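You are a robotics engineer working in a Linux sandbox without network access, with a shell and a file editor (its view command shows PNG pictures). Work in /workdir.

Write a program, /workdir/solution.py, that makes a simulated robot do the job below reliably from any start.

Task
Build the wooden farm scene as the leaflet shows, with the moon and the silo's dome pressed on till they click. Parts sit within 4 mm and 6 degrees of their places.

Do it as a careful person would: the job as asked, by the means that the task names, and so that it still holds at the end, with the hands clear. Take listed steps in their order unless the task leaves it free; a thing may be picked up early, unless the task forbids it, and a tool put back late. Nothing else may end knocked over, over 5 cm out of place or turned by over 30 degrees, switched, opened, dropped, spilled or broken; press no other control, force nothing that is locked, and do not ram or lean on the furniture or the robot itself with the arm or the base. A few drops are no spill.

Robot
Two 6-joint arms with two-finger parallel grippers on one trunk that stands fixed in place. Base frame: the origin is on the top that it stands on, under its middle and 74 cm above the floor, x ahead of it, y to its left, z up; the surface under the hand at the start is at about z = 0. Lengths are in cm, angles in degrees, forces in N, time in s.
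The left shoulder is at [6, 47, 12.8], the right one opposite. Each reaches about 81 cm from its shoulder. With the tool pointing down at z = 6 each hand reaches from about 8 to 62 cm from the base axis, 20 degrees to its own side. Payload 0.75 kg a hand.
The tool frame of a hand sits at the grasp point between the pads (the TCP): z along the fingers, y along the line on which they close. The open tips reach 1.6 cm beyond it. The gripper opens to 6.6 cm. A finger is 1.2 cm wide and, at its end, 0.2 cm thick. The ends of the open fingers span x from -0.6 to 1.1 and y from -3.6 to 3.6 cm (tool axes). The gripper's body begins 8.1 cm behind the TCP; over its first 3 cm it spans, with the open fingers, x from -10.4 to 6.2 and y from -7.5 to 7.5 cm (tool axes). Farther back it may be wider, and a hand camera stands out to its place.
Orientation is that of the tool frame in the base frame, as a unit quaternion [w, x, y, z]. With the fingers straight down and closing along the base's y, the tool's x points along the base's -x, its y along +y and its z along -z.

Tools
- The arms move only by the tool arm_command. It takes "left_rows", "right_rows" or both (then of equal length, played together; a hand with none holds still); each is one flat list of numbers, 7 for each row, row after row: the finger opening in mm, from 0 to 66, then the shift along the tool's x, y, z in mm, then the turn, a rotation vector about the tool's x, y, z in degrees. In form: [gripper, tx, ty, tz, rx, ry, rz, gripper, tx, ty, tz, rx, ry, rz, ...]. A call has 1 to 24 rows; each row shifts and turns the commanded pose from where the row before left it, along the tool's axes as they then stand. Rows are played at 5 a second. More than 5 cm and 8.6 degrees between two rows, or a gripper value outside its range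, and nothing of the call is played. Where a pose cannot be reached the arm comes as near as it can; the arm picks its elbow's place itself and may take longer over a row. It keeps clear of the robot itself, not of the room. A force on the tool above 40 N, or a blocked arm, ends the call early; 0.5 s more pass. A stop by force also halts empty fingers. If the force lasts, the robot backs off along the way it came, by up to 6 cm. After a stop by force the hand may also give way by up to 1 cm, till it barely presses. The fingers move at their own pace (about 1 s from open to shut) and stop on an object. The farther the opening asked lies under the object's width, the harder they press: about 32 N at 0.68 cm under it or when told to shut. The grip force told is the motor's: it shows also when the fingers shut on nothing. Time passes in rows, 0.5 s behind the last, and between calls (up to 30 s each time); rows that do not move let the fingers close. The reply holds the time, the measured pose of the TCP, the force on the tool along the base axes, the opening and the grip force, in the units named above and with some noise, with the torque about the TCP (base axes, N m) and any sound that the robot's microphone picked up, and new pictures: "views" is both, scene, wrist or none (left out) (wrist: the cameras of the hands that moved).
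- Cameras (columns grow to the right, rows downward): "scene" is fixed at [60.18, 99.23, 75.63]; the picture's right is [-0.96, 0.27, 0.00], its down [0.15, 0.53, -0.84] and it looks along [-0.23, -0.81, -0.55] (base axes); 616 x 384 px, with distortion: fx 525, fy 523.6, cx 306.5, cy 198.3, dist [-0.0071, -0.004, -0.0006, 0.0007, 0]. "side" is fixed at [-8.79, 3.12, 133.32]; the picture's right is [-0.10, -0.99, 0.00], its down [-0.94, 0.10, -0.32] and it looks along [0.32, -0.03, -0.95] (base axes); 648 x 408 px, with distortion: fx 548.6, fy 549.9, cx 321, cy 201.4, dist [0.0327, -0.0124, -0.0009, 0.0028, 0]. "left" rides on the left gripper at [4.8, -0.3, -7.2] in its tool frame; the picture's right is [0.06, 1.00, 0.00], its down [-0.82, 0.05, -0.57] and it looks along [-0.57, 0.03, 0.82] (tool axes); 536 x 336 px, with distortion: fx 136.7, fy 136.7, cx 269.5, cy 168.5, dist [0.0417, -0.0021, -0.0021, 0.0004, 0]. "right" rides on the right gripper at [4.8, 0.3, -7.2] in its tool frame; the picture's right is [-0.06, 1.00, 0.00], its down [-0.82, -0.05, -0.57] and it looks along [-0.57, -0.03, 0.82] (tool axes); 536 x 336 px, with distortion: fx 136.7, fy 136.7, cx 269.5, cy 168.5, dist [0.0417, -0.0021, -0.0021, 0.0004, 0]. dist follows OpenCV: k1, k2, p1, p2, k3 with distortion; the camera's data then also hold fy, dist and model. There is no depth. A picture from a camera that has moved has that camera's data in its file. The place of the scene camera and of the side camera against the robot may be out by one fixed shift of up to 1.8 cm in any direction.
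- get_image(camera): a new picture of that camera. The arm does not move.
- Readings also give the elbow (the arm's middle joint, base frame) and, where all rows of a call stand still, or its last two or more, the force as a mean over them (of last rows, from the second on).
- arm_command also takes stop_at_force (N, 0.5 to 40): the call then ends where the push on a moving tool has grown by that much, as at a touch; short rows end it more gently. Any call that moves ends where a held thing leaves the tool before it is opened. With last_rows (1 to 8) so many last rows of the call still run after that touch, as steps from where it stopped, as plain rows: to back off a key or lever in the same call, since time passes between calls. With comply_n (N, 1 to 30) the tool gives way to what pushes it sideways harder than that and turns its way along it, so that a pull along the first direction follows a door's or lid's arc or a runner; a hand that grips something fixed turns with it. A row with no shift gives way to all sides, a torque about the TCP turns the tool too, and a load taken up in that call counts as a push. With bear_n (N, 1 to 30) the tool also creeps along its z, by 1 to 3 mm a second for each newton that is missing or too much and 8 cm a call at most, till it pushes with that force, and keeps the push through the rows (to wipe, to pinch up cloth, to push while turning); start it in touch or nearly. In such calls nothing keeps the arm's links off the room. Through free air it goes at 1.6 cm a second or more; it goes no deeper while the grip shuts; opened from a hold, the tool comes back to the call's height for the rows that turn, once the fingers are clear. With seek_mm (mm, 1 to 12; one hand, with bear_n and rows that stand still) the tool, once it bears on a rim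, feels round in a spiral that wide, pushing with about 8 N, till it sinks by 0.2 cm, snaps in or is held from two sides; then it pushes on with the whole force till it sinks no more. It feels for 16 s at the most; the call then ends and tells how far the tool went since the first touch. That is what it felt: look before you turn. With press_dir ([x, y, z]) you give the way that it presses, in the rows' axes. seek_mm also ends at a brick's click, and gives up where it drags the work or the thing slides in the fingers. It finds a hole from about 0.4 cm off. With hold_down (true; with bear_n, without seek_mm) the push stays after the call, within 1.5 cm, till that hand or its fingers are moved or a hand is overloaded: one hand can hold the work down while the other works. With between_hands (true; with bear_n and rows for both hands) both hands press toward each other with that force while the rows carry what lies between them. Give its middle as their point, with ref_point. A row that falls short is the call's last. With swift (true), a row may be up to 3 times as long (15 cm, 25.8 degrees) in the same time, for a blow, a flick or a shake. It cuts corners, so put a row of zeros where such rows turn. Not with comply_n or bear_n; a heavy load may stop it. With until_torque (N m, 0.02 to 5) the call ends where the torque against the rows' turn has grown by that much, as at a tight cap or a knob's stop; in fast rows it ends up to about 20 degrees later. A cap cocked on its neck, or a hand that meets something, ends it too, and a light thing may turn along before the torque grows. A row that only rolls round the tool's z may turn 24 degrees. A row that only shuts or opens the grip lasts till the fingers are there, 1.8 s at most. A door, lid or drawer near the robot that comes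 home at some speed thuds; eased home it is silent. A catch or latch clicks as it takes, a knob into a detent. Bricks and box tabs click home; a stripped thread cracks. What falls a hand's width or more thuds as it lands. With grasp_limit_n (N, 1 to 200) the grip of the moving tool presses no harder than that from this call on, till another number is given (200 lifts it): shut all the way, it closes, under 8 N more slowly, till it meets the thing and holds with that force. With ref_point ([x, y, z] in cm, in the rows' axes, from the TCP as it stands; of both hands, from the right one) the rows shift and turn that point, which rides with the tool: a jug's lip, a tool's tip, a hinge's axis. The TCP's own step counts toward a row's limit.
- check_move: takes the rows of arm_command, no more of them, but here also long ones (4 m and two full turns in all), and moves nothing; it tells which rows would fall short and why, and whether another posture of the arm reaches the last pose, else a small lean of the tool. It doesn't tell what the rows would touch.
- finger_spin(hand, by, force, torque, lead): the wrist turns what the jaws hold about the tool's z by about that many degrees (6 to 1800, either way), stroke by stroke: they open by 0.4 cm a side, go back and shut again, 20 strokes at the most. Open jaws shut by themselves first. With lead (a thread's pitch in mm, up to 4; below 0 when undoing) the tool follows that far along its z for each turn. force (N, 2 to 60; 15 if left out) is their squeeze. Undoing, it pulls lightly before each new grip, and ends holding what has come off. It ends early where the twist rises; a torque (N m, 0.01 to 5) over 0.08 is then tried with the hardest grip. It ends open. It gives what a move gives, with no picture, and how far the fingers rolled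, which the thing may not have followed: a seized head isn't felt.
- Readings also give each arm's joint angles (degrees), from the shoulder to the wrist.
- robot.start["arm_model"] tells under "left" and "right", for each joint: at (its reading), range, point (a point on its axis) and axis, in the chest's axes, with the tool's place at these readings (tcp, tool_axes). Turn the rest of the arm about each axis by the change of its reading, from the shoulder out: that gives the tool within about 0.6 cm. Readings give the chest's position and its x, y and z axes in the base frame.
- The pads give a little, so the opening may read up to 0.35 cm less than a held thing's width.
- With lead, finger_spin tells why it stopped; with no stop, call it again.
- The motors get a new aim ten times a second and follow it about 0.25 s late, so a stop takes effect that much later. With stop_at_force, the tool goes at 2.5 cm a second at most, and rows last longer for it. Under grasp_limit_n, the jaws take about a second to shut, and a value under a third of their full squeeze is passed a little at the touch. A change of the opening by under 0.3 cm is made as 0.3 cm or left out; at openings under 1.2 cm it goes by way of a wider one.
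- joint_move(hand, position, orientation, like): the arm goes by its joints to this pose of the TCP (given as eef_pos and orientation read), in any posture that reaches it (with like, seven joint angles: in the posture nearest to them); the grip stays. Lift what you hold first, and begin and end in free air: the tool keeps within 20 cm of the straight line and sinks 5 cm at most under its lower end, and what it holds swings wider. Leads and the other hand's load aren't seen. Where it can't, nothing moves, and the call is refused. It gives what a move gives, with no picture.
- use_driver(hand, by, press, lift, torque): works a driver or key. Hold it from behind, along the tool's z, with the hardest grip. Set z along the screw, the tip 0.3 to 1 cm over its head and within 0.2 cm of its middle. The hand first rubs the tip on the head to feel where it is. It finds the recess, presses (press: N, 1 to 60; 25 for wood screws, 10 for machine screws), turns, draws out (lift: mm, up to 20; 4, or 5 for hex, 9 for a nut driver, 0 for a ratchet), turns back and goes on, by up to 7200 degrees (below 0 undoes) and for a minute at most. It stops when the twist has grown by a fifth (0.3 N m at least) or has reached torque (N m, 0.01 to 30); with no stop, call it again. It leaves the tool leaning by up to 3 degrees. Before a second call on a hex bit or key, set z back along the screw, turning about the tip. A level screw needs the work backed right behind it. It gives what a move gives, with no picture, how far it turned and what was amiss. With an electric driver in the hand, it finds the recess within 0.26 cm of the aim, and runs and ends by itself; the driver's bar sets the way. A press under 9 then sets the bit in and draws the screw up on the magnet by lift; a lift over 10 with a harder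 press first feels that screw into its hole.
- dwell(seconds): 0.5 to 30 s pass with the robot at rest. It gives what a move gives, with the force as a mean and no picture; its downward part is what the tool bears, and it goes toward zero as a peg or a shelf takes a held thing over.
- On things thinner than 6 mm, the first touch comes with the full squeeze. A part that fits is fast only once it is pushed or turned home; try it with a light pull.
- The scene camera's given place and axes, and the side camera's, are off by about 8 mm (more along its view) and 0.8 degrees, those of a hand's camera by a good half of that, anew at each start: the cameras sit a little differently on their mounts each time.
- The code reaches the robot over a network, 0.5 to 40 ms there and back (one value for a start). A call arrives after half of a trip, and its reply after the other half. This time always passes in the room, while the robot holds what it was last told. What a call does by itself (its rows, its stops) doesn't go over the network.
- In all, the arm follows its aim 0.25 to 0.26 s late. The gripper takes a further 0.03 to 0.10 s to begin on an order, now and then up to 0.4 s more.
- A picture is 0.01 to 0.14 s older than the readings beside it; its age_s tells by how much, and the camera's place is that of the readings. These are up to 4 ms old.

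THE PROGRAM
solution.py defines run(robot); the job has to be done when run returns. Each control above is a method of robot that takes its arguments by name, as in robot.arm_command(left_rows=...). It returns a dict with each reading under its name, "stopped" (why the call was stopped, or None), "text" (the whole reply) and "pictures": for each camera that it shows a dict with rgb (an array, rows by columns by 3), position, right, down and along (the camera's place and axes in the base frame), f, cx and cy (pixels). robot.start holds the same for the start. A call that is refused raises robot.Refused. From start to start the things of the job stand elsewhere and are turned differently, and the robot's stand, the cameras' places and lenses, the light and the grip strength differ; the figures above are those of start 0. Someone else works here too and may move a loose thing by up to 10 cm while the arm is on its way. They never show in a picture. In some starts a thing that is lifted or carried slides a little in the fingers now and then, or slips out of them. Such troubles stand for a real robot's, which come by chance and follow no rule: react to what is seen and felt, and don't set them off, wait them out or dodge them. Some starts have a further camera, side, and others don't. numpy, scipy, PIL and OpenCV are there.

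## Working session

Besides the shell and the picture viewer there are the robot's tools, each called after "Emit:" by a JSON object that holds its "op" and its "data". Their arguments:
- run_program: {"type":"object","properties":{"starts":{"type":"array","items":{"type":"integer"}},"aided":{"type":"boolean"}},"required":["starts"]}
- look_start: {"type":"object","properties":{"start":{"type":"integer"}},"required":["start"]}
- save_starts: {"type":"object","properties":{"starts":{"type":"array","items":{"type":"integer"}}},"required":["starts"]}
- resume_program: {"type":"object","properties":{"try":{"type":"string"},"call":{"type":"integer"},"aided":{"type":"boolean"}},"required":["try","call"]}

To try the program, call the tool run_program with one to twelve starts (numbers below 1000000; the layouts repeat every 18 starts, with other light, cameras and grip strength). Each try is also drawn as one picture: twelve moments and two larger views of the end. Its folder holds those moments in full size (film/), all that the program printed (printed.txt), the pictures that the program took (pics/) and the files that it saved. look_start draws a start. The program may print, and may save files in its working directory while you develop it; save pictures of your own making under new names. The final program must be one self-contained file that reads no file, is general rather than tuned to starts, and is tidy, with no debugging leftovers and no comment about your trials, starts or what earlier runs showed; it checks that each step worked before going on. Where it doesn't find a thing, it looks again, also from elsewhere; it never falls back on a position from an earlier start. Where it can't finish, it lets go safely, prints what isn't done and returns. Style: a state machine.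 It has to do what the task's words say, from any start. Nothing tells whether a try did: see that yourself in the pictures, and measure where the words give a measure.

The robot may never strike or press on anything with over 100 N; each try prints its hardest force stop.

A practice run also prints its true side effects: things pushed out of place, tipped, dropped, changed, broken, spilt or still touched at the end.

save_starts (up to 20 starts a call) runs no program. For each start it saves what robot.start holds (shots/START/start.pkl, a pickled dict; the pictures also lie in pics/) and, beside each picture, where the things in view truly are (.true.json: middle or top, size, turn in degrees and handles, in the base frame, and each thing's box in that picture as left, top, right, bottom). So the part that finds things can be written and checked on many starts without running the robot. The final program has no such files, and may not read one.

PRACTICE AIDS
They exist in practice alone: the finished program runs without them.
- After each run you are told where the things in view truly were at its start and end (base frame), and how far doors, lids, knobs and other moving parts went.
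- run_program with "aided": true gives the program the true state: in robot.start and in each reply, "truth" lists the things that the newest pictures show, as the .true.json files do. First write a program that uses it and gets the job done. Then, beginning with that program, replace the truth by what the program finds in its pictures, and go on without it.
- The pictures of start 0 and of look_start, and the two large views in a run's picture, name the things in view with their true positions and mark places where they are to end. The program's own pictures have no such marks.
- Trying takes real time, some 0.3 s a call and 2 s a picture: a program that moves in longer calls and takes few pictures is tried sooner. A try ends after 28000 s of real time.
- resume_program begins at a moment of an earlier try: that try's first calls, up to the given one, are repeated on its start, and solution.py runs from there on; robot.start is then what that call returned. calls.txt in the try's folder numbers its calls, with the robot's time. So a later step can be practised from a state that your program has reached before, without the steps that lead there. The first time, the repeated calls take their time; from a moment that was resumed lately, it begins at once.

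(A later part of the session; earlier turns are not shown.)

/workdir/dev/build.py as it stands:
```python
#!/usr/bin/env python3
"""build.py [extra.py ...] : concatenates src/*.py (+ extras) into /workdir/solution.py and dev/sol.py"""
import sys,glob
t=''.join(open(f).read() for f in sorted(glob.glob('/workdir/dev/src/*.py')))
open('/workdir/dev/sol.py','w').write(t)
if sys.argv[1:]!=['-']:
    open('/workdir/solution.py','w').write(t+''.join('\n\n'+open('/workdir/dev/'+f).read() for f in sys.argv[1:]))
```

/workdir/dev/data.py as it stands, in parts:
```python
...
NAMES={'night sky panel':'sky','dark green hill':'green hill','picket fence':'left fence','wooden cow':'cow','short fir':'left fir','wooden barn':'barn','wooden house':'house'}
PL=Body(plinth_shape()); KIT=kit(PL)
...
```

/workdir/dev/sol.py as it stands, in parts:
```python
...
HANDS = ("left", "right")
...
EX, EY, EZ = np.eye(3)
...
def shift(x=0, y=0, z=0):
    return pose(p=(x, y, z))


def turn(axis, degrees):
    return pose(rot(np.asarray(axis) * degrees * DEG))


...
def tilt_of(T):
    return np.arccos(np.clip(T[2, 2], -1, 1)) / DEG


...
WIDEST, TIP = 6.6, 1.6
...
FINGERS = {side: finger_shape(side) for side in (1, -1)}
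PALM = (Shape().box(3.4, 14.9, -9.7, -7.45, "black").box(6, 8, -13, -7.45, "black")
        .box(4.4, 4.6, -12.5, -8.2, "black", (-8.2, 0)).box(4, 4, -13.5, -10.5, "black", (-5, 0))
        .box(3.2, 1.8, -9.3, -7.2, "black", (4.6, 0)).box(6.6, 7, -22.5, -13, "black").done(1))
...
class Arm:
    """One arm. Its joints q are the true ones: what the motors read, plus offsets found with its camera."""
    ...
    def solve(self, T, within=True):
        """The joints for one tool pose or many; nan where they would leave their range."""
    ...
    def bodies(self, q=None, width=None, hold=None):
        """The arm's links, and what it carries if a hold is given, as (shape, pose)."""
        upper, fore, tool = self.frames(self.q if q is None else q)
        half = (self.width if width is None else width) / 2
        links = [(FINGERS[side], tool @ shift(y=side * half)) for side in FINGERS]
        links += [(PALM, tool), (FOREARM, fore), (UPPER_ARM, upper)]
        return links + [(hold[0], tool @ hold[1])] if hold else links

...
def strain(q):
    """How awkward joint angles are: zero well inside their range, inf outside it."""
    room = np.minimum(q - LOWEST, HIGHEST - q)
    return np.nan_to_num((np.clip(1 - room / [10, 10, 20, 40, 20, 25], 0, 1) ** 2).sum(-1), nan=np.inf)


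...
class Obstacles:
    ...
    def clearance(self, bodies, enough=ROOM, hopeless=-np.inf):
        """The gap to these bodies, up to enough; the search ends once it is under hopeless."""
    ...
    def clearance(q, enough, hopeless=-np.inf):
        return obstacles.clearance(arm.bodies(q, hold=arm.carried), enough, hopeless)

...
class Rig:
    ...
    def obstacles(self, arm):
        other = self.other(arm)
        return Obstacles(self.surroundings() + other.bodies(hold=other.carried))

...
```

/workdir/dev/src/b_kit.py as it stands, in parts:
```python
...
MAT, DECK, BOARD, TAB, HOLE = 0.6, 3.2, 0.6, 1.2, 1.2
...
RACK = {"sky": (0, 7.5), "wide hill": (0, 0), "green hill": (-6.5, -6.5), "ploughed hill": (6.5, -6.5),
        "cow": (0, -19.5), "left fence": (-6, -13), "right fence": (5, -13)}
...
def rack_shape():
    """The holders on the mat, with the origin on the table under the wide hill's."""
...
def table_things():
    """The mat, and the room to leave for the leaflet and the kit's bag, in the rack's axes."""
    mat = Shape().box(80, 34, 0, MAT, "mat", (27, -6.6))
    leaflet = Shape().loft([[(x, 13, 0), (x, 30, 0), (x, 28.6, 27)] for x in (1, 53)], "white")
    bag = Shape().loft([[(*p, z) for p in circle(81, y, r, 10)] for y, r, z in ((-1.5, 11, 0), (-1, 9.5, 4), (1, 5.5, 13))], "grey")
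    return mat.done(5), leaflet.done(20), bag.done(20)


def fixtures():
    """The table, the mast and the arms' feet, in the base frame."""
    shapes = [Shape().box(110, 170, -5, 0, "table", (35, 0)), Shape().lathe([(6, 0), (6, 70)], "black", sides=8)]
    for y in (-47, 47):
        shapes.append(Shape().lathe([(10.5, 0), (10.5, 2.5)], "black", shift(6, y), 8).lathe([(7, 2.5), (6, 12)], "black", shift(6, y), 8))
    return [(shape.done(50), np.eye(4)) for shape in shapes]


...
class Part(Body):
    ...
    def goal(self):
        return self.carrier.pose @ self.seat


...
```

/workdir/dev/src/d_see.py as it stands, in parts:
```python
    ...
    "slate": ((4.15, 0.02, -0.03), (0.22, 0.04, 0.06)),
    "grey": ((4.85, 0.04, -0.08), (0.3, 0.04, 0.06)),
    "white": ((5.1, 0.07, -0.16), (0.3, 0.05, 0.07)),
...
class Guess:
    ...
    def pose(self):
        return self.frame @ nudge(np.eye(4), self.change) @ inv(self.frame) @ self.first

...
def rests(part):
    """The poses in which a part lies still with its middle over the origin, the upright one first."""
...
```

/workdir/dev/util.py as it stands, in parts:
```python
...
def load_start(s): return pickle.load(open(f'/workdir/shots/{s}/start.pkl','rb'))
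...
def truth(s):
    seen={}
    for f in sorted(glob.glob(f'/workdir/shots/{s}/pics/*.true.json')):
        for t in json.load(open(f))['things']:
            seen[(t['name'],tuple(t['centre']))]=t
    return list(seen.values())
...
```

View /tmp/a.png

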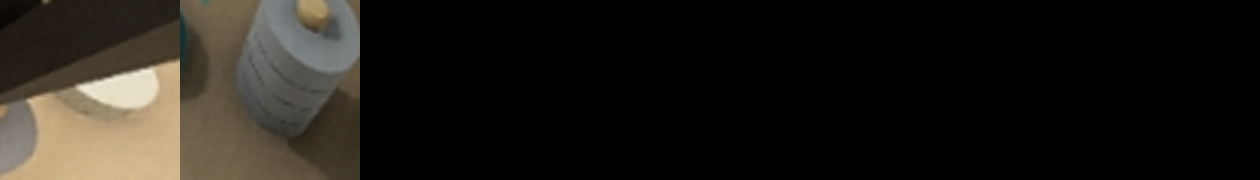

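```bash
cd /workdir/dev && sed -i 's/"grey": ((4.85, 0.04, -0.08), (0.3, 0.04, 0.06))/"grey": ((4.62, 0.04, -0.07), (0.33, 0.05, 0.07))/' src/d_see.py && cat > src/f_plan.py <<'E'


# ---------------------------------------------------------------- choosing grasps

STAND_OFF, TIGHT = 5.0, 0.12


class Grasp:
    """A way to hold a part; tool is the tool's pose in the part's axes."""

    def __init__(self, tool, width, cost=0.0):
        self.tool, self.width, self.cost = tool, width, cost


def hand_bodies(tool, width):
    return [(FINGERS[side], tool @ shift(y=side * width / 2)) for side in FINGERS] + [(PALM, tool)]


def grasps(part):
    found, itself = [], Obstacles([(part.shape, np.eye(4))])
    for (point, axis, width), slant, ahead in itertools.product(part.pinches, range(-120, 121, 12), (0.2, 0.65, 1.1)):
        for closing in (axis, -axis) if len(part.turns) == 1 else (axis,):
            down = pose(np.array([np.cross(closing, -EZ), closing, -EZ]).T, point)
            tool = down @ turn(EY, slant) @ shift(-0.2, 0, -ahead)
            if itself.clearance([(PALM, tool)], 0.5) >= 0.5:
                found.append(Grasp(tool, width, 0.5 * ahead + 0.5 * (slant / 60) ** 2 + 0.06 * abs(point[0])))
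    return found


class Stance:
    """An arm at a part: the part's pose, how wide the fingers may open there, and how awkward it is."""

    def __init__(self, arm, grasp, place, obstacles, lift):
        self.arm, self.grasp, self.place, self.tool = arm, grasp, place, place @ grasp.tool
        self.cost, self.opening = np.inf, None
        backed = arm.solve(np.array([self.tool @ shift(z=-back) for back in (0, 1.5, 3, STAND_OFF)]))
        lifted = arm.solve(np.array([shift(*lift * share) @ self.tool for share in (0.5, 1)]))
        effort = strain(np.vstack([backed, lifted])).max()
        for spare in (2.2, 1.2, 0.5) if np.isfinite(effort) else ():
            opening, room = min(WIDEST, grasp.width + spare), 1.5
            for q, width in zip([*backed, *lifted], [opening] * 4 + [grasp.width] * 2):
                if room >= TIGHT:
                    links = arm.bodies(q, width)
                    room = min(obstacles.clearance(links[:2], room, TIGHT), obstacles.clearance(links[2:], 2 * room + 0.3, 0.5) / 2 - 0.15)
            if room >= TIGHT and effort + 0.25 / room + 0.5 / spare < self.cost:
                self.cost, self.opening = effort + 0.25 / room + 0.5 / spare, opening
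            if room > 0.7 or room < -1:
                break


class Station:
    """The poses, all equally good, in which a part may be taken or set down, and the best stance for each grasp."""

    def __init__(self, places, obstacles, lift):
        self.places, self.obstacles, self.lift, self.known = np.array(places), obstacles, np.array(lift), {}

    def efforts(self, arm, grasp):
        return strain(arm.solve(self.places @ grasp.tool)) + 0.39

    def stance(self, arm, grasp):
        if (arm, grasp) not in self.known:
            best, efforts = None, self.efforts(arm, grasp)
            for k in np.argsort(efforts)[:14]:
                if efforts[k] < (best.cost - 0.1 if best else np.inf):
                    stance = Stance(arm, grasp, self.places[k], self.obstacles, self.lift)
                    if stance.cost < (best.cost if best else np.inf):
                        best = stance
            self.known[arm, grasp] = best
        return self.known[arm, grasp]


def carries(arms, options, stations, most=1):
    """The best ways to serve all these stations with one arm and one grasp, as (cost, stances)."""
    hopes = [(grasp.cost + sum(s.efforts(arm, grasp).min() for s in stations), arm, grasp) for arm in arms for grasp in options]
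    found = []
    for hope, arm, grasp in sorted(hopes, key=lambda h: h[0]):
        if hope >= (found[most - 1][0] - 0.05 * len(found) / most if len(found) >= most else np.inf):
            break
        stances = list(itertools.takewhile(bool, (station.stance(arm, grasp) for station in stations)))
        if len(stances) == len(stations):
            found = sorted(found + [(grasp.cost + sum(s.cost for s in stances), stances)], key=lambda f: f[0])
    return found[:most]
E
python3 build.py -; cat > t3.py <<'E'
from data import *
mat,leaf,bag=table_things(); RK=rack_shape(); FX=fixtures(); GR={n:grasps(p) for n,p in KIT.items()}
def layout(s,P=None):
    T=truth(s); t=[t for t in T if t['name']=='wide hill'][0]; W=shift(*t['centre'][:2])@turn(EZ,t['yaw']); t=[t for t in T if 'plinth' in t['name']][0]
    PL.pose=shift(*t['centre'][:2],DECK)@turn(EZ,t['yaw']) if abs(t['yaw']+90)<5 else W@shift(27,-9.5,DECK)
    if P is not None: PL.pose=P
    for p in KIT.values(): p.pose=None
    for n,at in RACK.items(): KIT[n].pose=W@shift(*at,MAT)
    for t in T:
        n=NAMES.get(t['name'],t['name'])
        if n=='left fir' and KIT[n].pose is not None: n='right fir'
        if n in KIT and n not in RACK: KIT[n].pose=shift(*t['centre'][:2],max(0,t['foot_top_z'][0]) if t['tilt']<3 or t['tilt']>40 else .6)@turn(EZ,t['yaw'])@rests(KIT[n])[int(t['tilt']>40)]
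    KIT['moon'].pose=shift(14,-31,0); KIT['silo'].pose=shift(16,-11,0); KIT['dome'].pose=shift(21,-40,0)
    return W
def around(W,but): return FX+[(s,W) for s in (mat,leaf,bag,RK)]+[(p.shape,p.pose) for p in [PL,*KIT.values()] if p is not but]
if __name__=='__main__':
  arms=[Arm(h,load_start(0)) for h in HANDS]
  for s in map(int,sys.argv[1:]):
    W=layout(s); o=[]; t0=time.time()
    for n,p in KIT.items():
        ob=Obstacles(around(W,p)); A=Station(p.pose@p.turns,ob,EZ*3.5); B=Station(p.goal@p.turns,ob,p.goal[:3,2]*(p.depth+1.5))
        f=carries(arms,GR[n],[A,B]); sh=''.join(w[0] for w in n.split()) if ' ' in n else n[:3]
        o.append(f"{sh}:"+(f"{f[0][1][0].arm.hand[0]}{f[0][0]:.1f}/{180-tilt_of(f[0][1][1].tool):.0f}" if f else 'NONE('+','.join(f'{c[0][1][0].arm.hand[0]}{c[0][0]:.1f}' if c else '-' for c in (carries(arms,GR[n],[X]) for X in (A,B)))+')')); p.pose=p.goal
    print(s,*o,round(time.time()-t0),flush=True)
E
python3 t3.py 0 1 2 3 4 5 6 7 8 > /tmp/a.txt & python3 t3.py 9 10 11 12 13 14 15 16 17 > /tmp/b.txt; wait; cat /tmp/a.txt /tmp/b.txt
```

```text
0 sky:l1.1/24 moo:r3.9/90 wh:l3.9/72 gh:NONE(l0.6,-) ph:NONE(l0.6,-) hou:r1.4/24 sil:r1.1/12 bar:NONE(-,r2.5) hr:r1.8/12 dom:NONE(-,l1.0) br:r2.3/12 tf:r2.8/60 lf:r2.0/24 rf:r1.1/0 at:NONE(r2.2,r1.3) cow:l2.1/12 lf:l1.7/12 rf:l2.0/24 14
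1 sky:l1.1/24 moo:r3.9/90 wh:l4.0/72 gh:NONE(l0.6,-) ph:NONE(l0.6,-) hou:r2.4/24 sil:r1.2/24 bar:NONE(r0.6,l2.1) hr:r1.8/12 dom:NONE(r2.6,l1.0) br:r2.4/24 tf:r2.9/60 lf:r2.4/48 rf:r1.2/0 at:r2.3/24 cow:l2.1/12 lf:l1.7/12 rf:l1.9/12 13
2 sky:l1.1/24 moo:r3.9/90 wh:l4.0/72 gh:NONE(l0.6,-) ph:NONE(l0.6,-) hou:NONE(r0.6,r0.7) sil:r1.2/24 bar:NONE(r0.6,l2.1) hr:r1.8/12 dom:NONE(r2.6,l1.0) br:r2.4/24 tf:r3.2/24 lf:r2.5/48 rf:r1.2/0 at:r2.3/24 cow:l2.1/12 lf:l1.7/12 rf:l1.9/12 15
3 sky:l1.1/24 moo:r3.9/90 wh:l4.0/72 gh:NONE(l0.6,-) ph:NONE(l0.6,-) hou:r3.4/24 sil:r1.2/24 bar:NONE(r0.6,l2.1) hr:r1.8/12 dom:NONE(r2.6,l1.0) br:r2.5/24 tf:r2.7/60 lf:r2.8/48 rf:r1.2/0 at:r2.3/24 cow:l2.1/12 lf:l1.7/12 rf:l1.9/12 15
4 sky:l1.1/24 moo:r3.9/90 wh:l3.9/72 gh:NONE(l0.6,-) ph:NONE(l0.6,-) hou:r1.7/24 sil:r1.1/12 bar:r2.9/12 hr:r1.8/12 dom:NONE(-,l1.0) br:r2.3/12 tf:r3.9/60 lf:r2.0/24 rf:r1.2/12 at:r1.8/24 cow:l2.1/12 lf:l1.7/12 rf:l2.0/24 13
5 sky:l1.2/24 moo:r3.9/90 wh:l4.0/72 gh:NONE(l0.6,-) ph:NONE(l0.6,-) hou:r1.1/12 sil:r1.2/24 bar:NONE(r0.9,l2.1) hr:r1.8/12 dom:NONE(r2.6,l1.0) br:r2.4/24 tf:r2.7/60 lf:r2.3/36 rf:NONE(r2.5,r0.7) at:r1.7/24 cow:l2.1/12 lf:l1.7/12 rf:l2.0/12 14
6 sky:l1.1/24 moo:r3.9/90 wh:l4.0/72 gh:NONE(l0.6,-) ph:NONE(l0.6,-) hou:r1.5/24 sil:r1.2/24 bar:NONE(-,l2.1) hr:r1.8/12 dom:NONE(r2.6,l1.0) br:r2.8/24 tf:NONE(-,r2.2) lf:r2.4/48 rf:r1.2/0 at:r2.4/24 cow:l2.1/12 lf:l1.7/12 rf:l1.9/12 15
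7 sky:l1.1/24 moo:r3.9/90 wh:l3.9/72 gh:NONE(l0.6,-) ph:NONE(l0.6,-) hou:r1.0/12 sil:r1.1/12 bar:r3.6/36 hr:r1.8/12 dom:NONE(-,l1.0) br:r2.4/24 tf:r3.9/48 lf:r2.0/24 rf:r1.2/0 at:r1.7/24 cow:l2.1/12 lf:l1.7/12 rf:l2.0/24 13
8 sky:l1.1/24 moo:r3.9/90 wh:l4.1/72 gh:NONE(l0.6,-) ph:NONE(l0.6,-) hou:r1.4/12 sil:r1.2/24 bar:NONE(l2.6,l2.1) hr:r1.8/12 dom:NONE(r2.6,l1.0) br:r2.4/24 tf:r3.4/60 lf:r2.5/48 rf:r1.3/24 at:r2.5/24 cow:l2.1/12 lf:l1.7/12 rf:l1.9/12 14
9 sky:l1.3/36 moo:r3.9/90 wh:l3.9/72 gh:NONE(l0.6,-) ph:NONE(l0.6,-) hou:r1.0/12 sil:r1.1/12 bar:r2.9/36 hr:r1.8/12 dom:NONE(-,r1.1) br:r2.3/12 tf:r2.8/60 lf:r1.8/36 rf:r1.2/24 at:r1.8/24 cow:l2.1/12 lf:l1.8/12 rf:l2.1/24 12
10 sky:l1.1/24 moo:r3.9/90 wh:l4.0/72 gh:NONE(l0.6,-) ph:NONE(l0.6,-) hou:r1.2/0 sil:r1.2/24 bar:l3.4/12 hr:r1.8/12 dom:NONE(r2.6,l1.0) br:r2.4/24 tf:r3.0/60 lf:r2.4/48 rf:NONE(-,r0.7) at:r2.3/24 cow:l2.1/12 lf:l1.7/12 rf:l1.9/12 12
11 sky:l1.1/24 moo:r3.9/90 wh:l4.0/72 gh:NONE(l0.6,-) ph:NONE(l0.6,-) hou:r1.2/12 sil:r1.2/24 bar:NONE(r0.6,l2.1) hr:r1.8/12 dom:NONE(r2.6,l1.0) br:r2.4/24 tf:NONE(l1.6,r2.2) lf:r2.4/48 rf:r1.2/0 at:r2.4/24 cow:l2.1/12 lf:l1.7/12 rf:l1.9/12 14
12 sky:l1.3/36 moo:r3.9/90 wh:l3.9/72 gh:NONE(l0.6,-) ph:NONE(l0.6,-) hou:r1.1/12 sil:r1.1/12 bar:r2.9/12 hr:r1.8/24 dom:NONE(-,r1.1) br:r2.3/12 tf:NONE(-,r2.3) lf:r1.8/36 rf:r1.2/0 at:r1.7/24 cow:l2.1/12 lf:l1.8/12 rf:l2.1/24 13
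13 sky:l1.1/24 moo:r3.9/90 wh:l4.0/72 gh:NONE(l0.6,-) ph:NONE(l0.6,-) hou:r1.4/0 sil:r1.2/24 bar:NONE(-,l2.1) hr:r1.8/12 dom:NONE(r2.6,l1.0) br:r2.6/24 tf:r2.8/60 lf:r2.4/48 rf:r1.2/0 at:r2.3/24 cow:l2.1/12 lf:l1.7/12 rf:l1.9/12 14
14 sky:l1.1/24 moo:r3.9/90 wh:l4.0/72 gh:NONE(l0.6,-) ph:NONE(l0.6,-) hou:r1.1/12 sil:r1.2/24 bar:NONE(r0.7,l2.1) hr:r1.8/12 dom:NONE(r2.6,l1.0) br:r2.4/24 tf:r2.7/60 lf:r2.5/48 rf:r1.2/0 at:r2.4/24 cow:l2.1/12 lf:l1.7/12 rf:l1.9/12 16
15 sky:l1.1/24 moo:r3.9/90 wh:l4.0/72 gh:NONE(l0.6,-) ph:NONE(l0.6,-) hou:r1.1/12 sil:r1.2/24 bar:NONE(r0.6,l2.1) hr:r1.8/12 dom:NONE(r2.6,l1.0) br:r2.4/24 tf:r3.0/60 lf:r2.4/48 rf:r1.3/24 at:r2.4/24 cow:l2.1/12 lf:l1.7/12 rf:l1.9/12 13
16 sky:l1.1/24 moo:r3.9/90 wh:l4.0/72 gh:NONE(l0.6,-) ph:NONE(l0.6,-) hou:r1.2/0 sil:r1.2/24 bar:NONE(-,l2.1) hr:r1.8/12 dom:NONE(r2.6,l1.0) br:r2.5/24 tf:r2.7/60 lf:r2.4/48 rf:r1.3/24 at:r2.4/24 cow:l2.1/12 lf:l1.7/12 rf:l1.9/12 13
17 sky:l1.1/24 moo:r3.9/90 wh:l4.0/72 gh:NONE(l0.6,-) ph:NONE(l0.6,-) hou:r1.3/24 sil:r1.2/24 bar:NONE(r0.7,l2.1) hr:r1.8/12 dom:NONE(r2.6,l1.0) br:r2.4/24 tf:r2.9/60 lf:r2.4/48 rf:r1.3/24 at:r2.3/24 cow:l2.1/12 lf:l1.7/12 rf:l1.9/12 14
```

```bash
cd /workdir/dev; ls; wc -l src/*.py
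```

```text
build.py
c1.py
c2.py
cams3.pkl
col.pkl
d1.py
d2.py
data.py
e1.py
e2.py
e3.py
e4.py
e5.py
explib.py
f1.py
f2.py
found.pkl
g1.py
k1.py
k2.py
k3.py
k4.py
kcal.pkl
kin.py
l1.py
l2.py
m1.py
mfit.py
o1.py
o2.py
o3.py
o4.py
plinth.pkl
r1.py
sol.py
src
t1.py
t2.py
t3.py
util.py
  213 src/a_base.py
  174 src/b_kit.py
  173 src/c_arm.py
  347 src/d_see.py
  146 src/e_rig.py
   82 src/f_plan.py
 1135 total
```

```bash
cd /workdir/dev; cat src/a_base.py src/b_kit.py
```

```text
"""Builds the wooden farm scene. Lengths are in cm; poses are 4 x 4 matrices."""
import itertools

import cv2
import numpy as np
from scipy.optimize import least_squares
from scipy.sparse.csgraph import dijkstra
from scipy.spatial import ConvexHull

HANDS = ("left", "right")
OTHER = {"left": "right", "right": "left"}
EX, EY, EZ = np.eye(3)
DEG = np.pi / 180


# ---------------------------------------------------------------- poses

def rot(vector):
    return cv2.Rodrigues(np.array(vector, float))[0]


def rotvec(R):
    v = np.array([R[2, 1] - R[1, 2], R[0, 2] - R[2, 0], R[1, 0] - R[0, 1]]) / 2
    sin, cos = norm(v), (R[0, 0] + R[1, 1] + R[2, 2] - 1) / 2
    if sin > 1e-6:
        return v * np.arctan2(sin, cos) / sin
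    return v if cos > 0 else cv2.Rodrigues(np.array(R[:3, :3]))[0].ravel()


def pose(R=None, p=(0, 0, 0)):
    T = np.eye(4)
    if R is not None:
        T[:3, :3] = R[:3, :3]
    T[:3, 3] = p
    return T


def shift(x=0, y=0, z=0):
    return pose(p=(x, y, z))


def turn(axis, degrees):
    return pose(rot(np.asarray(axis) * degrees * DEG))


def inv(T):
    return pose(T[:3, :3].T, -T[:3, :3].T @ T[:3, 3])


def apply(T, points):
    return np.asarray(points) @ T[:3, :3].T + T[:3, 3]


def nudge(T, d):
    """T shifted by d[:3] and turned about its own origin by d[3:], in the outer axes."""
    return pose(rot(d[3:]) @ T[:3, :3], T[:3, 3] + d[:3])


def gap(A, B):
    """The d for which nudge(B, d) is A."""
    return np.concatenate([A[:3, 3] - B[:3, 3], rotvec(A[:3, :3] @ B[:3, :3].T)])


def norm(v):
    v = np.asarray(v, float)
    return np.sqrt((v * v).sum(-1))


def unit(v):
    return np.asarray(v) / (norm(v)[..., None] + 1e-12)


def yaw_of(T):
    return np.arctan2(T[1, 0] - T[0, 1], T[0, 0] + T[1, 1]) / DEG


def tilt_of(T):
    return np.arccos(np.clip(T[2, 2], -1, 1)) / DEG


def wrap(degrees, period=360):
    return (degrees + period / 2) % period - period / 2


def quat_pose(q, p):
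    w, x, y, z = unit(q)
    return pose(np.array([[1 - 2 * (y * y + z * z), 2 * (x * y - w * z), 2 * (x * z + w * y)],
                          [2 * (x * y + w * z), 1 - 2 * (x * x + z * z), 2 * (y * z - w * x)],
                          [2 * (x * z - w * y), 2 * (y * z + w * x), 1 - 2 * (x * x + y * y)]]), p)


# ---------------------------------------------------------------- shapes

class Solid:
    """A convex body, used to find what is hidden and what would collide."""

    def __init__(self, corners):
        hull = ConvexHull(corners)
        planes = np.unique(hull.equations.round(5), axis=0)
        self.corners = np.asarray(corners, float)[hull.vertices]
        self.normals, self.offsets = planes[:, :3], planes[:, 3]
        self.low, self.high = self.corners.min(0), self.corners.max(0)
        self.centre = (self.low + self.high) / 2
        self.radius = norm(self.corners - self.centre).max()
        skin, pitch = [self.corners], np.clip(self.radius / 12, 0.35, 1.5)
        for face, k in itertools.product(range(len(hull.simplices)), range(3)):
            if face < hull.neighbors[face, k] and hull.equations[face, :3] @ hull.equations[hull.neighbors[face, k], :3] < 0.999:
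                a, b = hull.points[np.delete(hull.simplices[face], k)]
                skin.append(np.linspace(a, b, int(norm(b - a) / pitch) + 2))
        skin = np.vstack(skin)
        self.skin = skin[np.unique((skin / (0.8 * pitch)).round(), axis=0, return_index=True)[1]]

    def distance(self, points):
        beyond = norm(np.maximum(np.maximum(self.low - points, points - self.high), 0))
        facing = (points @ self.normals.T + self.offsets).max(1)
        return np.where(beyond > 0, np.maximum(beyond, facing), facing)

    def nearest(self, points, enough):
        """The least distance of these points, where it is under enough."""
        beyond = norm(np.maximum(np.maximum(self.low - points, points - self.high), 0))
        points = points[beyond <= max(enough, 0)]
        return self.distance(points).min() if len(points) else enough

    def entry(self, eye, rays, grow=0.0):
        """The share of each ray after which it enters the body; inf where it misses."""
        first = np.full(len(rays), np.inf)
        to = self.centre - eye
        near = np.flatnonzero(to @ to - (rays @ to) ** 2 / (rays * rays).sum(1) < (self.radius + 2 * grow + 0.1) ** 2)
        if len(near):
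            rate = rays[near] @ self.normals.T + 1e-12
            t = (grow - self.normals @ eye - self.offsets) / rate
            enter = np.where(rate < 0, t, 0).max(1).clip(0)
            leave = np.where(rate > 0, t, np.inf).min(1)
            first[near] = np.where(enter < leave, enter, np.inf)
        return first


class Shape:
    """A rigid thing: convex solids, and the edges that a camera can see on it."""

    def __init__(self):
        self.solids, self.edges, self.faces, self.patches = [], [], [], []

    def loft(self, rings, colour, frame=np.eye(4), top=None):
        """Adds a body through rings of points, anticlockwise about the way in which they are stacked."""
        rings = apply(frame, np.asarray(rings, float))
        levels, n = rings.shape[:2]
        points = rings.reshape(-1, 3)
        faces = [list(range(n))[::-1], list(range((levels - 1) * n, levels * n))]
        faces += [[k * n + i, k * n + (i + 1) % n, (k + 1) * n + (i + 1) % n, (k + 1) * n + i]
                  for k in range(levels - 1) for i in range(n)]
        sides = {}
        for number, face in enumerate(faces):
            corners = points[face]
            normal = unit(np.cross(corners, np.roll(corners, -1, 0)).sum(0))
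            paint = top if number == 1 and top else colour
            self.faces.append((corners, normal, paint, len(self.solids)))
            for a, b in zip(face, face[1:] + face[:1]):
                sides[a, b] = normal, paint
        self.edges += [(points[a], points[b], *sides[a, b], *sides[b, a], len(self.solids)) for a, b in sides if a < b]
        self.solids.append(Solid(points))
        return self

    def box(self, width, depth, foot, head, colour, at=(0, 0), top=None):
        return self.loft([[(*p, z) for p in rectangle(*at, width, depth)] for z in (foot, head)], colour, top=top)

    def slab(self, outline, depth, colour):
        """Adds a board whose front shows this anticlockwise outline in x and z."""
        return self.loft([[(x, y, z) for x, z in outline] for y in (depth / 2, -depth / 2)], colour)

    def lathe(self, profile, colour, frame=np.eye(4), sides=24):
        return self.loft([[(*p, z) for p in circle(0, 0, r, sides)] for r, z in profile], colour, frame)

    def paint(self, outline, frame, colour, ground, solid=0):
        """Adds a flat patch of colour, with an anticlockwise outline in the x and y of frame."""
        points = apply(frame, [(*p, 0) for p in outline])
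        self.patches.append((inv(frame), np.float32(outline), colour))
        self.edges += [(a, b, frame[:3, 2], colour, frame[:3, 2], ground, solid)
                       for a, b in zip(points, np.roll(points, -1, 0))]
        return self

    def done(self, pitch=0.15):
        """Spreads sample points along the edges, leaving out the seams between solids."""
        a, b, n1, c1, n2, c2, owner = (np.array(column) for column in zip(*self.edges))
        count = np.maximum(1, (norm(b - a) / pitch).astype(int))
        edge = np.repeat(np.arange(len(a)), count)
        share = np.concatenate([(np.arange(n) + 0.5) / n for n in count])
        points, along = a[edge] + (b - a)[edge] * share[:, None], unit(b - a)[edge]
        inward = np.stack([np.cross(n1[edge], along), np.cross(along, n2[edge])], 1)
        normals = np.stack([n1, n2], 1)[edge]
        keep = np.ones(len(points), bool)
        for (number, solid), side in itertools.product(enumerate(self.solids), (0, 1)):
            onward = points - 0.02 * inward[:, side] - 0.02 * normals[:, side]
            keep &= (owner[edge] == number) | (solid.distance(onward) > 0)
        self.points, self.along, self.inward, self.normals = points[keep], along[keep], inward[keep], normals[keep]
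        self.edge, self.share = edge[keep], share[keep]
        self.length, self.owner = (norm(b - a) / count)[self.edge], owner[self.edge]
        self.colours = np.stack([c1, c2], 1)[self.edge]
        self.marked = ((n1 * n2).sum(1) < 0.8)[self.edge] | (c1 != c2)[self.edge]
        self.corners = np.vstack([solid.corners for solid in self.solids])
        self.centre = (self.corners.min(0) + self.corners.max(0)) / 2
        self.radius = norm(self.corners - self.centre).max()
        self.height = self.corners[:, 2].max()
        return self


def rectangle(x, y, width, depth):
    return [(x + i * width / 2, y + j * depth / 2) for i, j in ((-1, -1), (1, -1), (1, 1), (-1, 1))]


def circle(x, y, radius, sides=24):
    radius *= 1 + (np.pi / sides) ** 2 / 4
    return [(x + radius * np.cos(a), y + radius * np.sin(a)) for a in np.arange(sides) * 2 * np.pi / sides]


class Body:
    def __init__(self, shape, place=None):
        self.shape, self.pose = shape, place

    @property
    def centre(self):
        return apply(self.pose, self.shape.centre)


# ---------------------------------------------------------------- the kit
# In a part's own axes x runs to the right, y to the back and z up from its lowest point.

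MAT, DECK, BOARD, TAB, HOLE = 0.6, 3.2, 0.6, 1.2, 1.2
SLOTS = {"sky": (0, 7.8, 12), "wide hill": (0, 5.3, 9.6), "green hill": (-5.5, 3.2, 6), "ploughed hill": (5.5, 3.2, 4.8),
         "cow": (0, -7.2, 2.2), "left fence": (-7.5, -7.6, 3.6), "right fence": (7.5, -7.6, 3.6)}
RACK = {"sky": (0, 7.5), "wide hill": (0, 0), "green hill": (-6.5, -6.5), "ploughed hill": (6.5, -6.5),
        "cow": (0, -19.5), "left fence": (-6, -13), "right fence": (5, -13)}
HOLES = {"tall fir": (10, 0.6), "left fir": (-10, -4.6), "right fir": (10, -4.6), "autumn tree": (1.2, -3.6)}
PEGS = {"barn": (-6.2, -0.8), "house": (5.2, -1.4), "silo": (-1.2, 0.5)}
MOON_PEG = shift(3.5, -BOARD / 2, 12.25) @ turn(EX, 90)


def front(depth):
    return shift(y=-depth / 2) @ turn(EX, 90)


def plinth_shape():
    """The plinth, with its origin in the middle of its top."""
    shape, top = Shape().box(24, 18.4, MAT - DECK, 0, "wood", top="grass"), np.eye(4)
    for x, y, length in SLOTS.values():
        shape.paint(rectangle(x, y, length + 0.06, BOARD + 0.06), top, "hole", "grass")
    for x, y in HOLES.values():
        shape.paint(circle(x, y, 0.43, 12), top, "hole", "grass")
    shape.paint(rectangle(*PEGS["barn"], 5, 3.6), top, "red", "grass").box(1, 1, 0, 1.1, "wood", PEGS["barn"])
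    shape.paint(rectangle(*PEGS["house"], 4.2, 3.2), top, "white", "grass").box(1, 1, 0, 1.1, "wood", PEGS["house"])
    shape.paint(circle(*PEGS["silo"], 1.3), top, "grey", "grass")
    shape.lathe([(0.4, 0), (0.4, 0.95), (0.3, 1.1)], "wood", shift(*PEGS["silo"]), 12)
    return shape.paint([(-6.62, -2.65), (-5.99, -4.88), (-3.55, -6.83), (-3.31, -9.2), (-2.08, -9.2), (-2.4, -6.22),
                        (-4.94, -4.19), (-5.37, -2.65)], top, "sand", "grass").done()


def rack_shape():
    """The holders on the mat, with the origin on the table under the wide hill's."""
    shape = Shape()
    for name, at in RACK.items():
        shape.box(SLOTS[name][2] + 1.3, 2, MAT, MAT + TAB, "wood", at)
    for at in ((47, 6), (53, 6), (59, 6), (63.5, -0.5)):
        shape.box(2.4, 2.4, MAT, MAT + TAB, "wood", at)
    return shape.done()


def table_things():
    """The mat, and the room to leave for the leaflet and the kit's bag, in the rack's axes."""
    mat = Shape().box(80, 34, 0, MAT, "mat", (27, -6.6))
    leaflet = Shape().loft([[(x, 13, 0), (x, 30, 0), (x, 28.6, 27)] for x in (1, 53)], "white")
    bag = Shape().loft([[(*p, z) for p in circle(81, y, r, 10)] for y, r, z in ((-1.5, 11, 0), (-1, 9.5, 4), (1, 5.5, 13))], "grey")
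    return mat.done(5), leaflet.done(20), bag.done(20)


def fixtures():
    """The table, the mast and the arms' feet, in the base frame."""
    shapes = [Shape().box(110, 170, -5, 0, "table", (35, 0)), Shape().lathe([(6, 0), (6, 70)], "black", sides=8)]
    for y in (-47, 47):
        shapes.append(Shape().lathe([(10.5, 0), (10.5, 2.5)], "black", shift(6, y), 8).lathe([(7, 2.5), (6, 12)], "black", shift(6, y), 8))
    return [(shape.done(50), np.eye(4)) for shape in shapes]


def board_shape(name, colour, width, top, pieces=1):
    shape = Shape().slab(rectangle(0, TAB / 2, SLOTS[name][2], TAB), BOARD, colour)
    cuts = np.linspace(-width / 2, width / 2, pieces + 1)
    for left, right in zip(cuts, cuts[1:]):
        crest = [(x, top(x)) for x in np.linspace(right, left, 12 // pieces + 2)]
        shape.slab([(left, TAB), (right, TAB)] + crest, BOARD, colour)
    return shape


def fence_shape():
    shape = Shape().slab(rectangle(0, TAB / 2, 3.6, TAB), BOARD, "white")
    for x in np.linspace(-2.4, 2.4, 5):
        shape.slab([(x - 0.6, TAB), (x + 0.6, TAB), (x + 0.6, 3.3), (x, 4), (x - 0.6, 3.3)], BOARD, "white")
    return shape


def cow_shape():
    shape = Shape().slab([(-1.35, TAB), (1.8, TAB), (1.8, 3.63), (1.57, 4.14), (-0.97, 4.14), (-1.5, 3.2)], BOARD, "black")
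    shape.slab([(-1.5, 3.2), (-0.97, 4.14), (-1.37, 4.7), (-2.15, 4.43), (-2.5, 3.8)], BOARD, "black")
    for spot in ((-0.6, 3.06, 0.39), (0.7, 3.35, 0.5)):
        shape.paint(circle(*spot, 12), front(BOARD), "white", "black")
    return shape.slab(rectangle(0, TAB / 2, 2.2, TAB), BOARD, "black")


def tree_shape(crown, colour):
    return Shape().lathe([(0.33, 0), (0.4, 0.1), (0.4, crown[0][1])], "bark", sides=12).lathe(crown, colour, sides=16)


def fir_shape(height):
    upper = zip((1.14, 1.07, 0.95, 0.83, 0.6, 0.35, 0.06), np.linspace(3.3, height, 7))
    return tree_shape([(0.6, 2), (0.8, 2.3), (1.08, 2.7), *upper], "fir")


def ball(radius, middle, lowest):
    return [(radius * np.cos(a), middle + radius * np.sin(a)) for a in np.arange(lowest, 90, 14) * DEG]


class Part(Body):
    """A piece of the kit.

    seat is its place on the piece that carries it, which it reaches along its own -z over depth.
    It looks the same after 1/turns of a full turn. pinches are (point, axis, width) for the fingers.
    """

    def __init__(self, name, shape, carrier, seat, depth, turns, pinches):
        super().__init__(shape.done())
        self.name, self.carrier, self.seat, self.depth, self.pinches = name, carrier, seat, depth, pinches
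        self.kind = name.replace("left ", "").replace("right ", "")
        self.turns = np.array([turn(EZ, 360 * k / turns) for k in range(turns)])
        self.round = turns > 4
        number = np.argmax([np.prod(solid.high - solid.low) for solid in shape.solids])
        self.bulk = shape.solids[number]
        self.colour = next(colour for _, _, colour, owner in shape.faces if owner == number)
        self.seated = False

    @property
    def goal(self):
        return self.carrier.pose @ self.seat


def kit(plinth):
    """The parts in the order of the leaflet."""
    parts = {}

    def add(name, shape, seat, depth, turns, pinches, on=None):
        parts[name] = Part(name, shape, parts[on] if on else plinth, seat, depth, turns, pinches)

    def flat(name, shape, spots, turns=1):
        add(name, shape, shift(*SLOTS[name][:2], -TAB), TAB, turns, [((x, 0, z), EY, BOARD) for x, z in spots])

    def across(width, depth, *heights):
        return [((0, 0, z), axis, size) for z in heights for axis, size in ((EX, width), (EY, depth))]

    def tree(name, shape, height, width):
        add(name, shape, shift(*HOLES[name], -HOLE), HOLE, 24, [((0, 0, height), EY, width)])

    sky = board_shape("sky", "navy", 21, lambda x: 15.5 - 2.2 * (x / 10.5) ** 2)
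    flat("sky", sky.lathe([(0.4, 0), (0.4, 0.7)], "wood", MOON_PEG, 12), [(0, 13.8), (-2, 13.7), (-4, 13.5)])
    add("moon", Shape().lathe([(1.75, 0), (1.75, 1.2)], "cream"), MOON_PEG, 0.7, 24, [((0, 0, 0.7), EY, 3.5)], "sky")
    flat("wide hill", board_shape("wide hill", "lime", 21, lambda x: 8.5 - 0.9 * np.sin(x / 4), 4),
         [(x, z) for x in (-9.1, 9.1) for z in (5, 6.2, 7.4)])
    flat("green hill", board_shape("green hill", "pine", 10, lambda x: 6.1 - 3.2 * ((x + 5) / 10) ** 2),
         [(-3.7, 3.6), (-3.7, 4.8), (-2.5, 4.8)])
    flat("ploughed hill", board_shape("ploughed hill", "soil", 10, lambda x: 5.5 - 2.8 * ((x - 5) / 10) ** 2),
         [(3.7, 3.2), (3.7, 4.2), (2.5, 4.2), (0, 3.5), (-2, 2.8)])
    add("house", Shape().box(4.2, 3.2, 0, 4, "white").box(1, 1, 4, 4.8, "wood"), shift(*PEGS["house"]), 1.1, 1,
        across(4.2, 3.2, 2.6))
    add("silo", Shape().lathe([(1.3, 0), (1.3, 6)], "grey").lathe([(0.4, 6), (0.4, 6.7)], "wood", sides=12),
        shift(*PEGS["silo"]), 1.1, 24, [((0, 0, 4.6), EY, 2.6)])
    add("barn", Shape().box(5, 3.6, 0, 3.6, "red").box(1, 1, 3.6, 4.4, "wood"), shift(*PEGS["barn"]), 1.1, 1,
        across(5, 3.6, 2.3))
    add("house roof", Shape().slab([(-2.4, 0), (2.4, 0), (2.4, 0.9), (0, 2.9), (-2.4, 0.9)], 3.6, "slate"),
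        shift(z=4), 0.8, 2, [((0, 0, 1.3), EY, 3.6)], "house")
    add("dome", Shape().lathe([(1.45, 0)] + ball(1.45, 0.85, 0), "teal"), shift(z=6), 0.7, 24,
        [((0, 0, 0.7), EY, 2.9)], "silo")
    gambrel = [(-2.8, 0), (2.8, 0), (2.8, 0.9), (1.75, 2.25), (0, 2.9), (-1.75, 2.25), (-2.8, 0.9)]
    add("barn roof", Shape().slab(gambrel, 4, "maroon"), shift(z=3.6), 0.8, 2, [((0, 0, 1.4), EY, 4)], "barn")
    tree("tall fir", fir_shape(8.8), 3.4, 2.25)
    tree("left fir", fir_shape(6.8), 3.3, 2.25)
    tree("right fir", fir_shape(6.8), 3.3, 2.25)
    tree("autumn tree", tree_shape(ball(1.4, 4, -70), "orange"), 4, 2.8)
    flat("cow", cow_shape(), [(0.1, 2.9)])
    flat("left fence", fence_shape(), [(0, 2.6)], 2)
    flat("right fence", fence_shape(), [(0, 2.6)], 2)
    return parts
```

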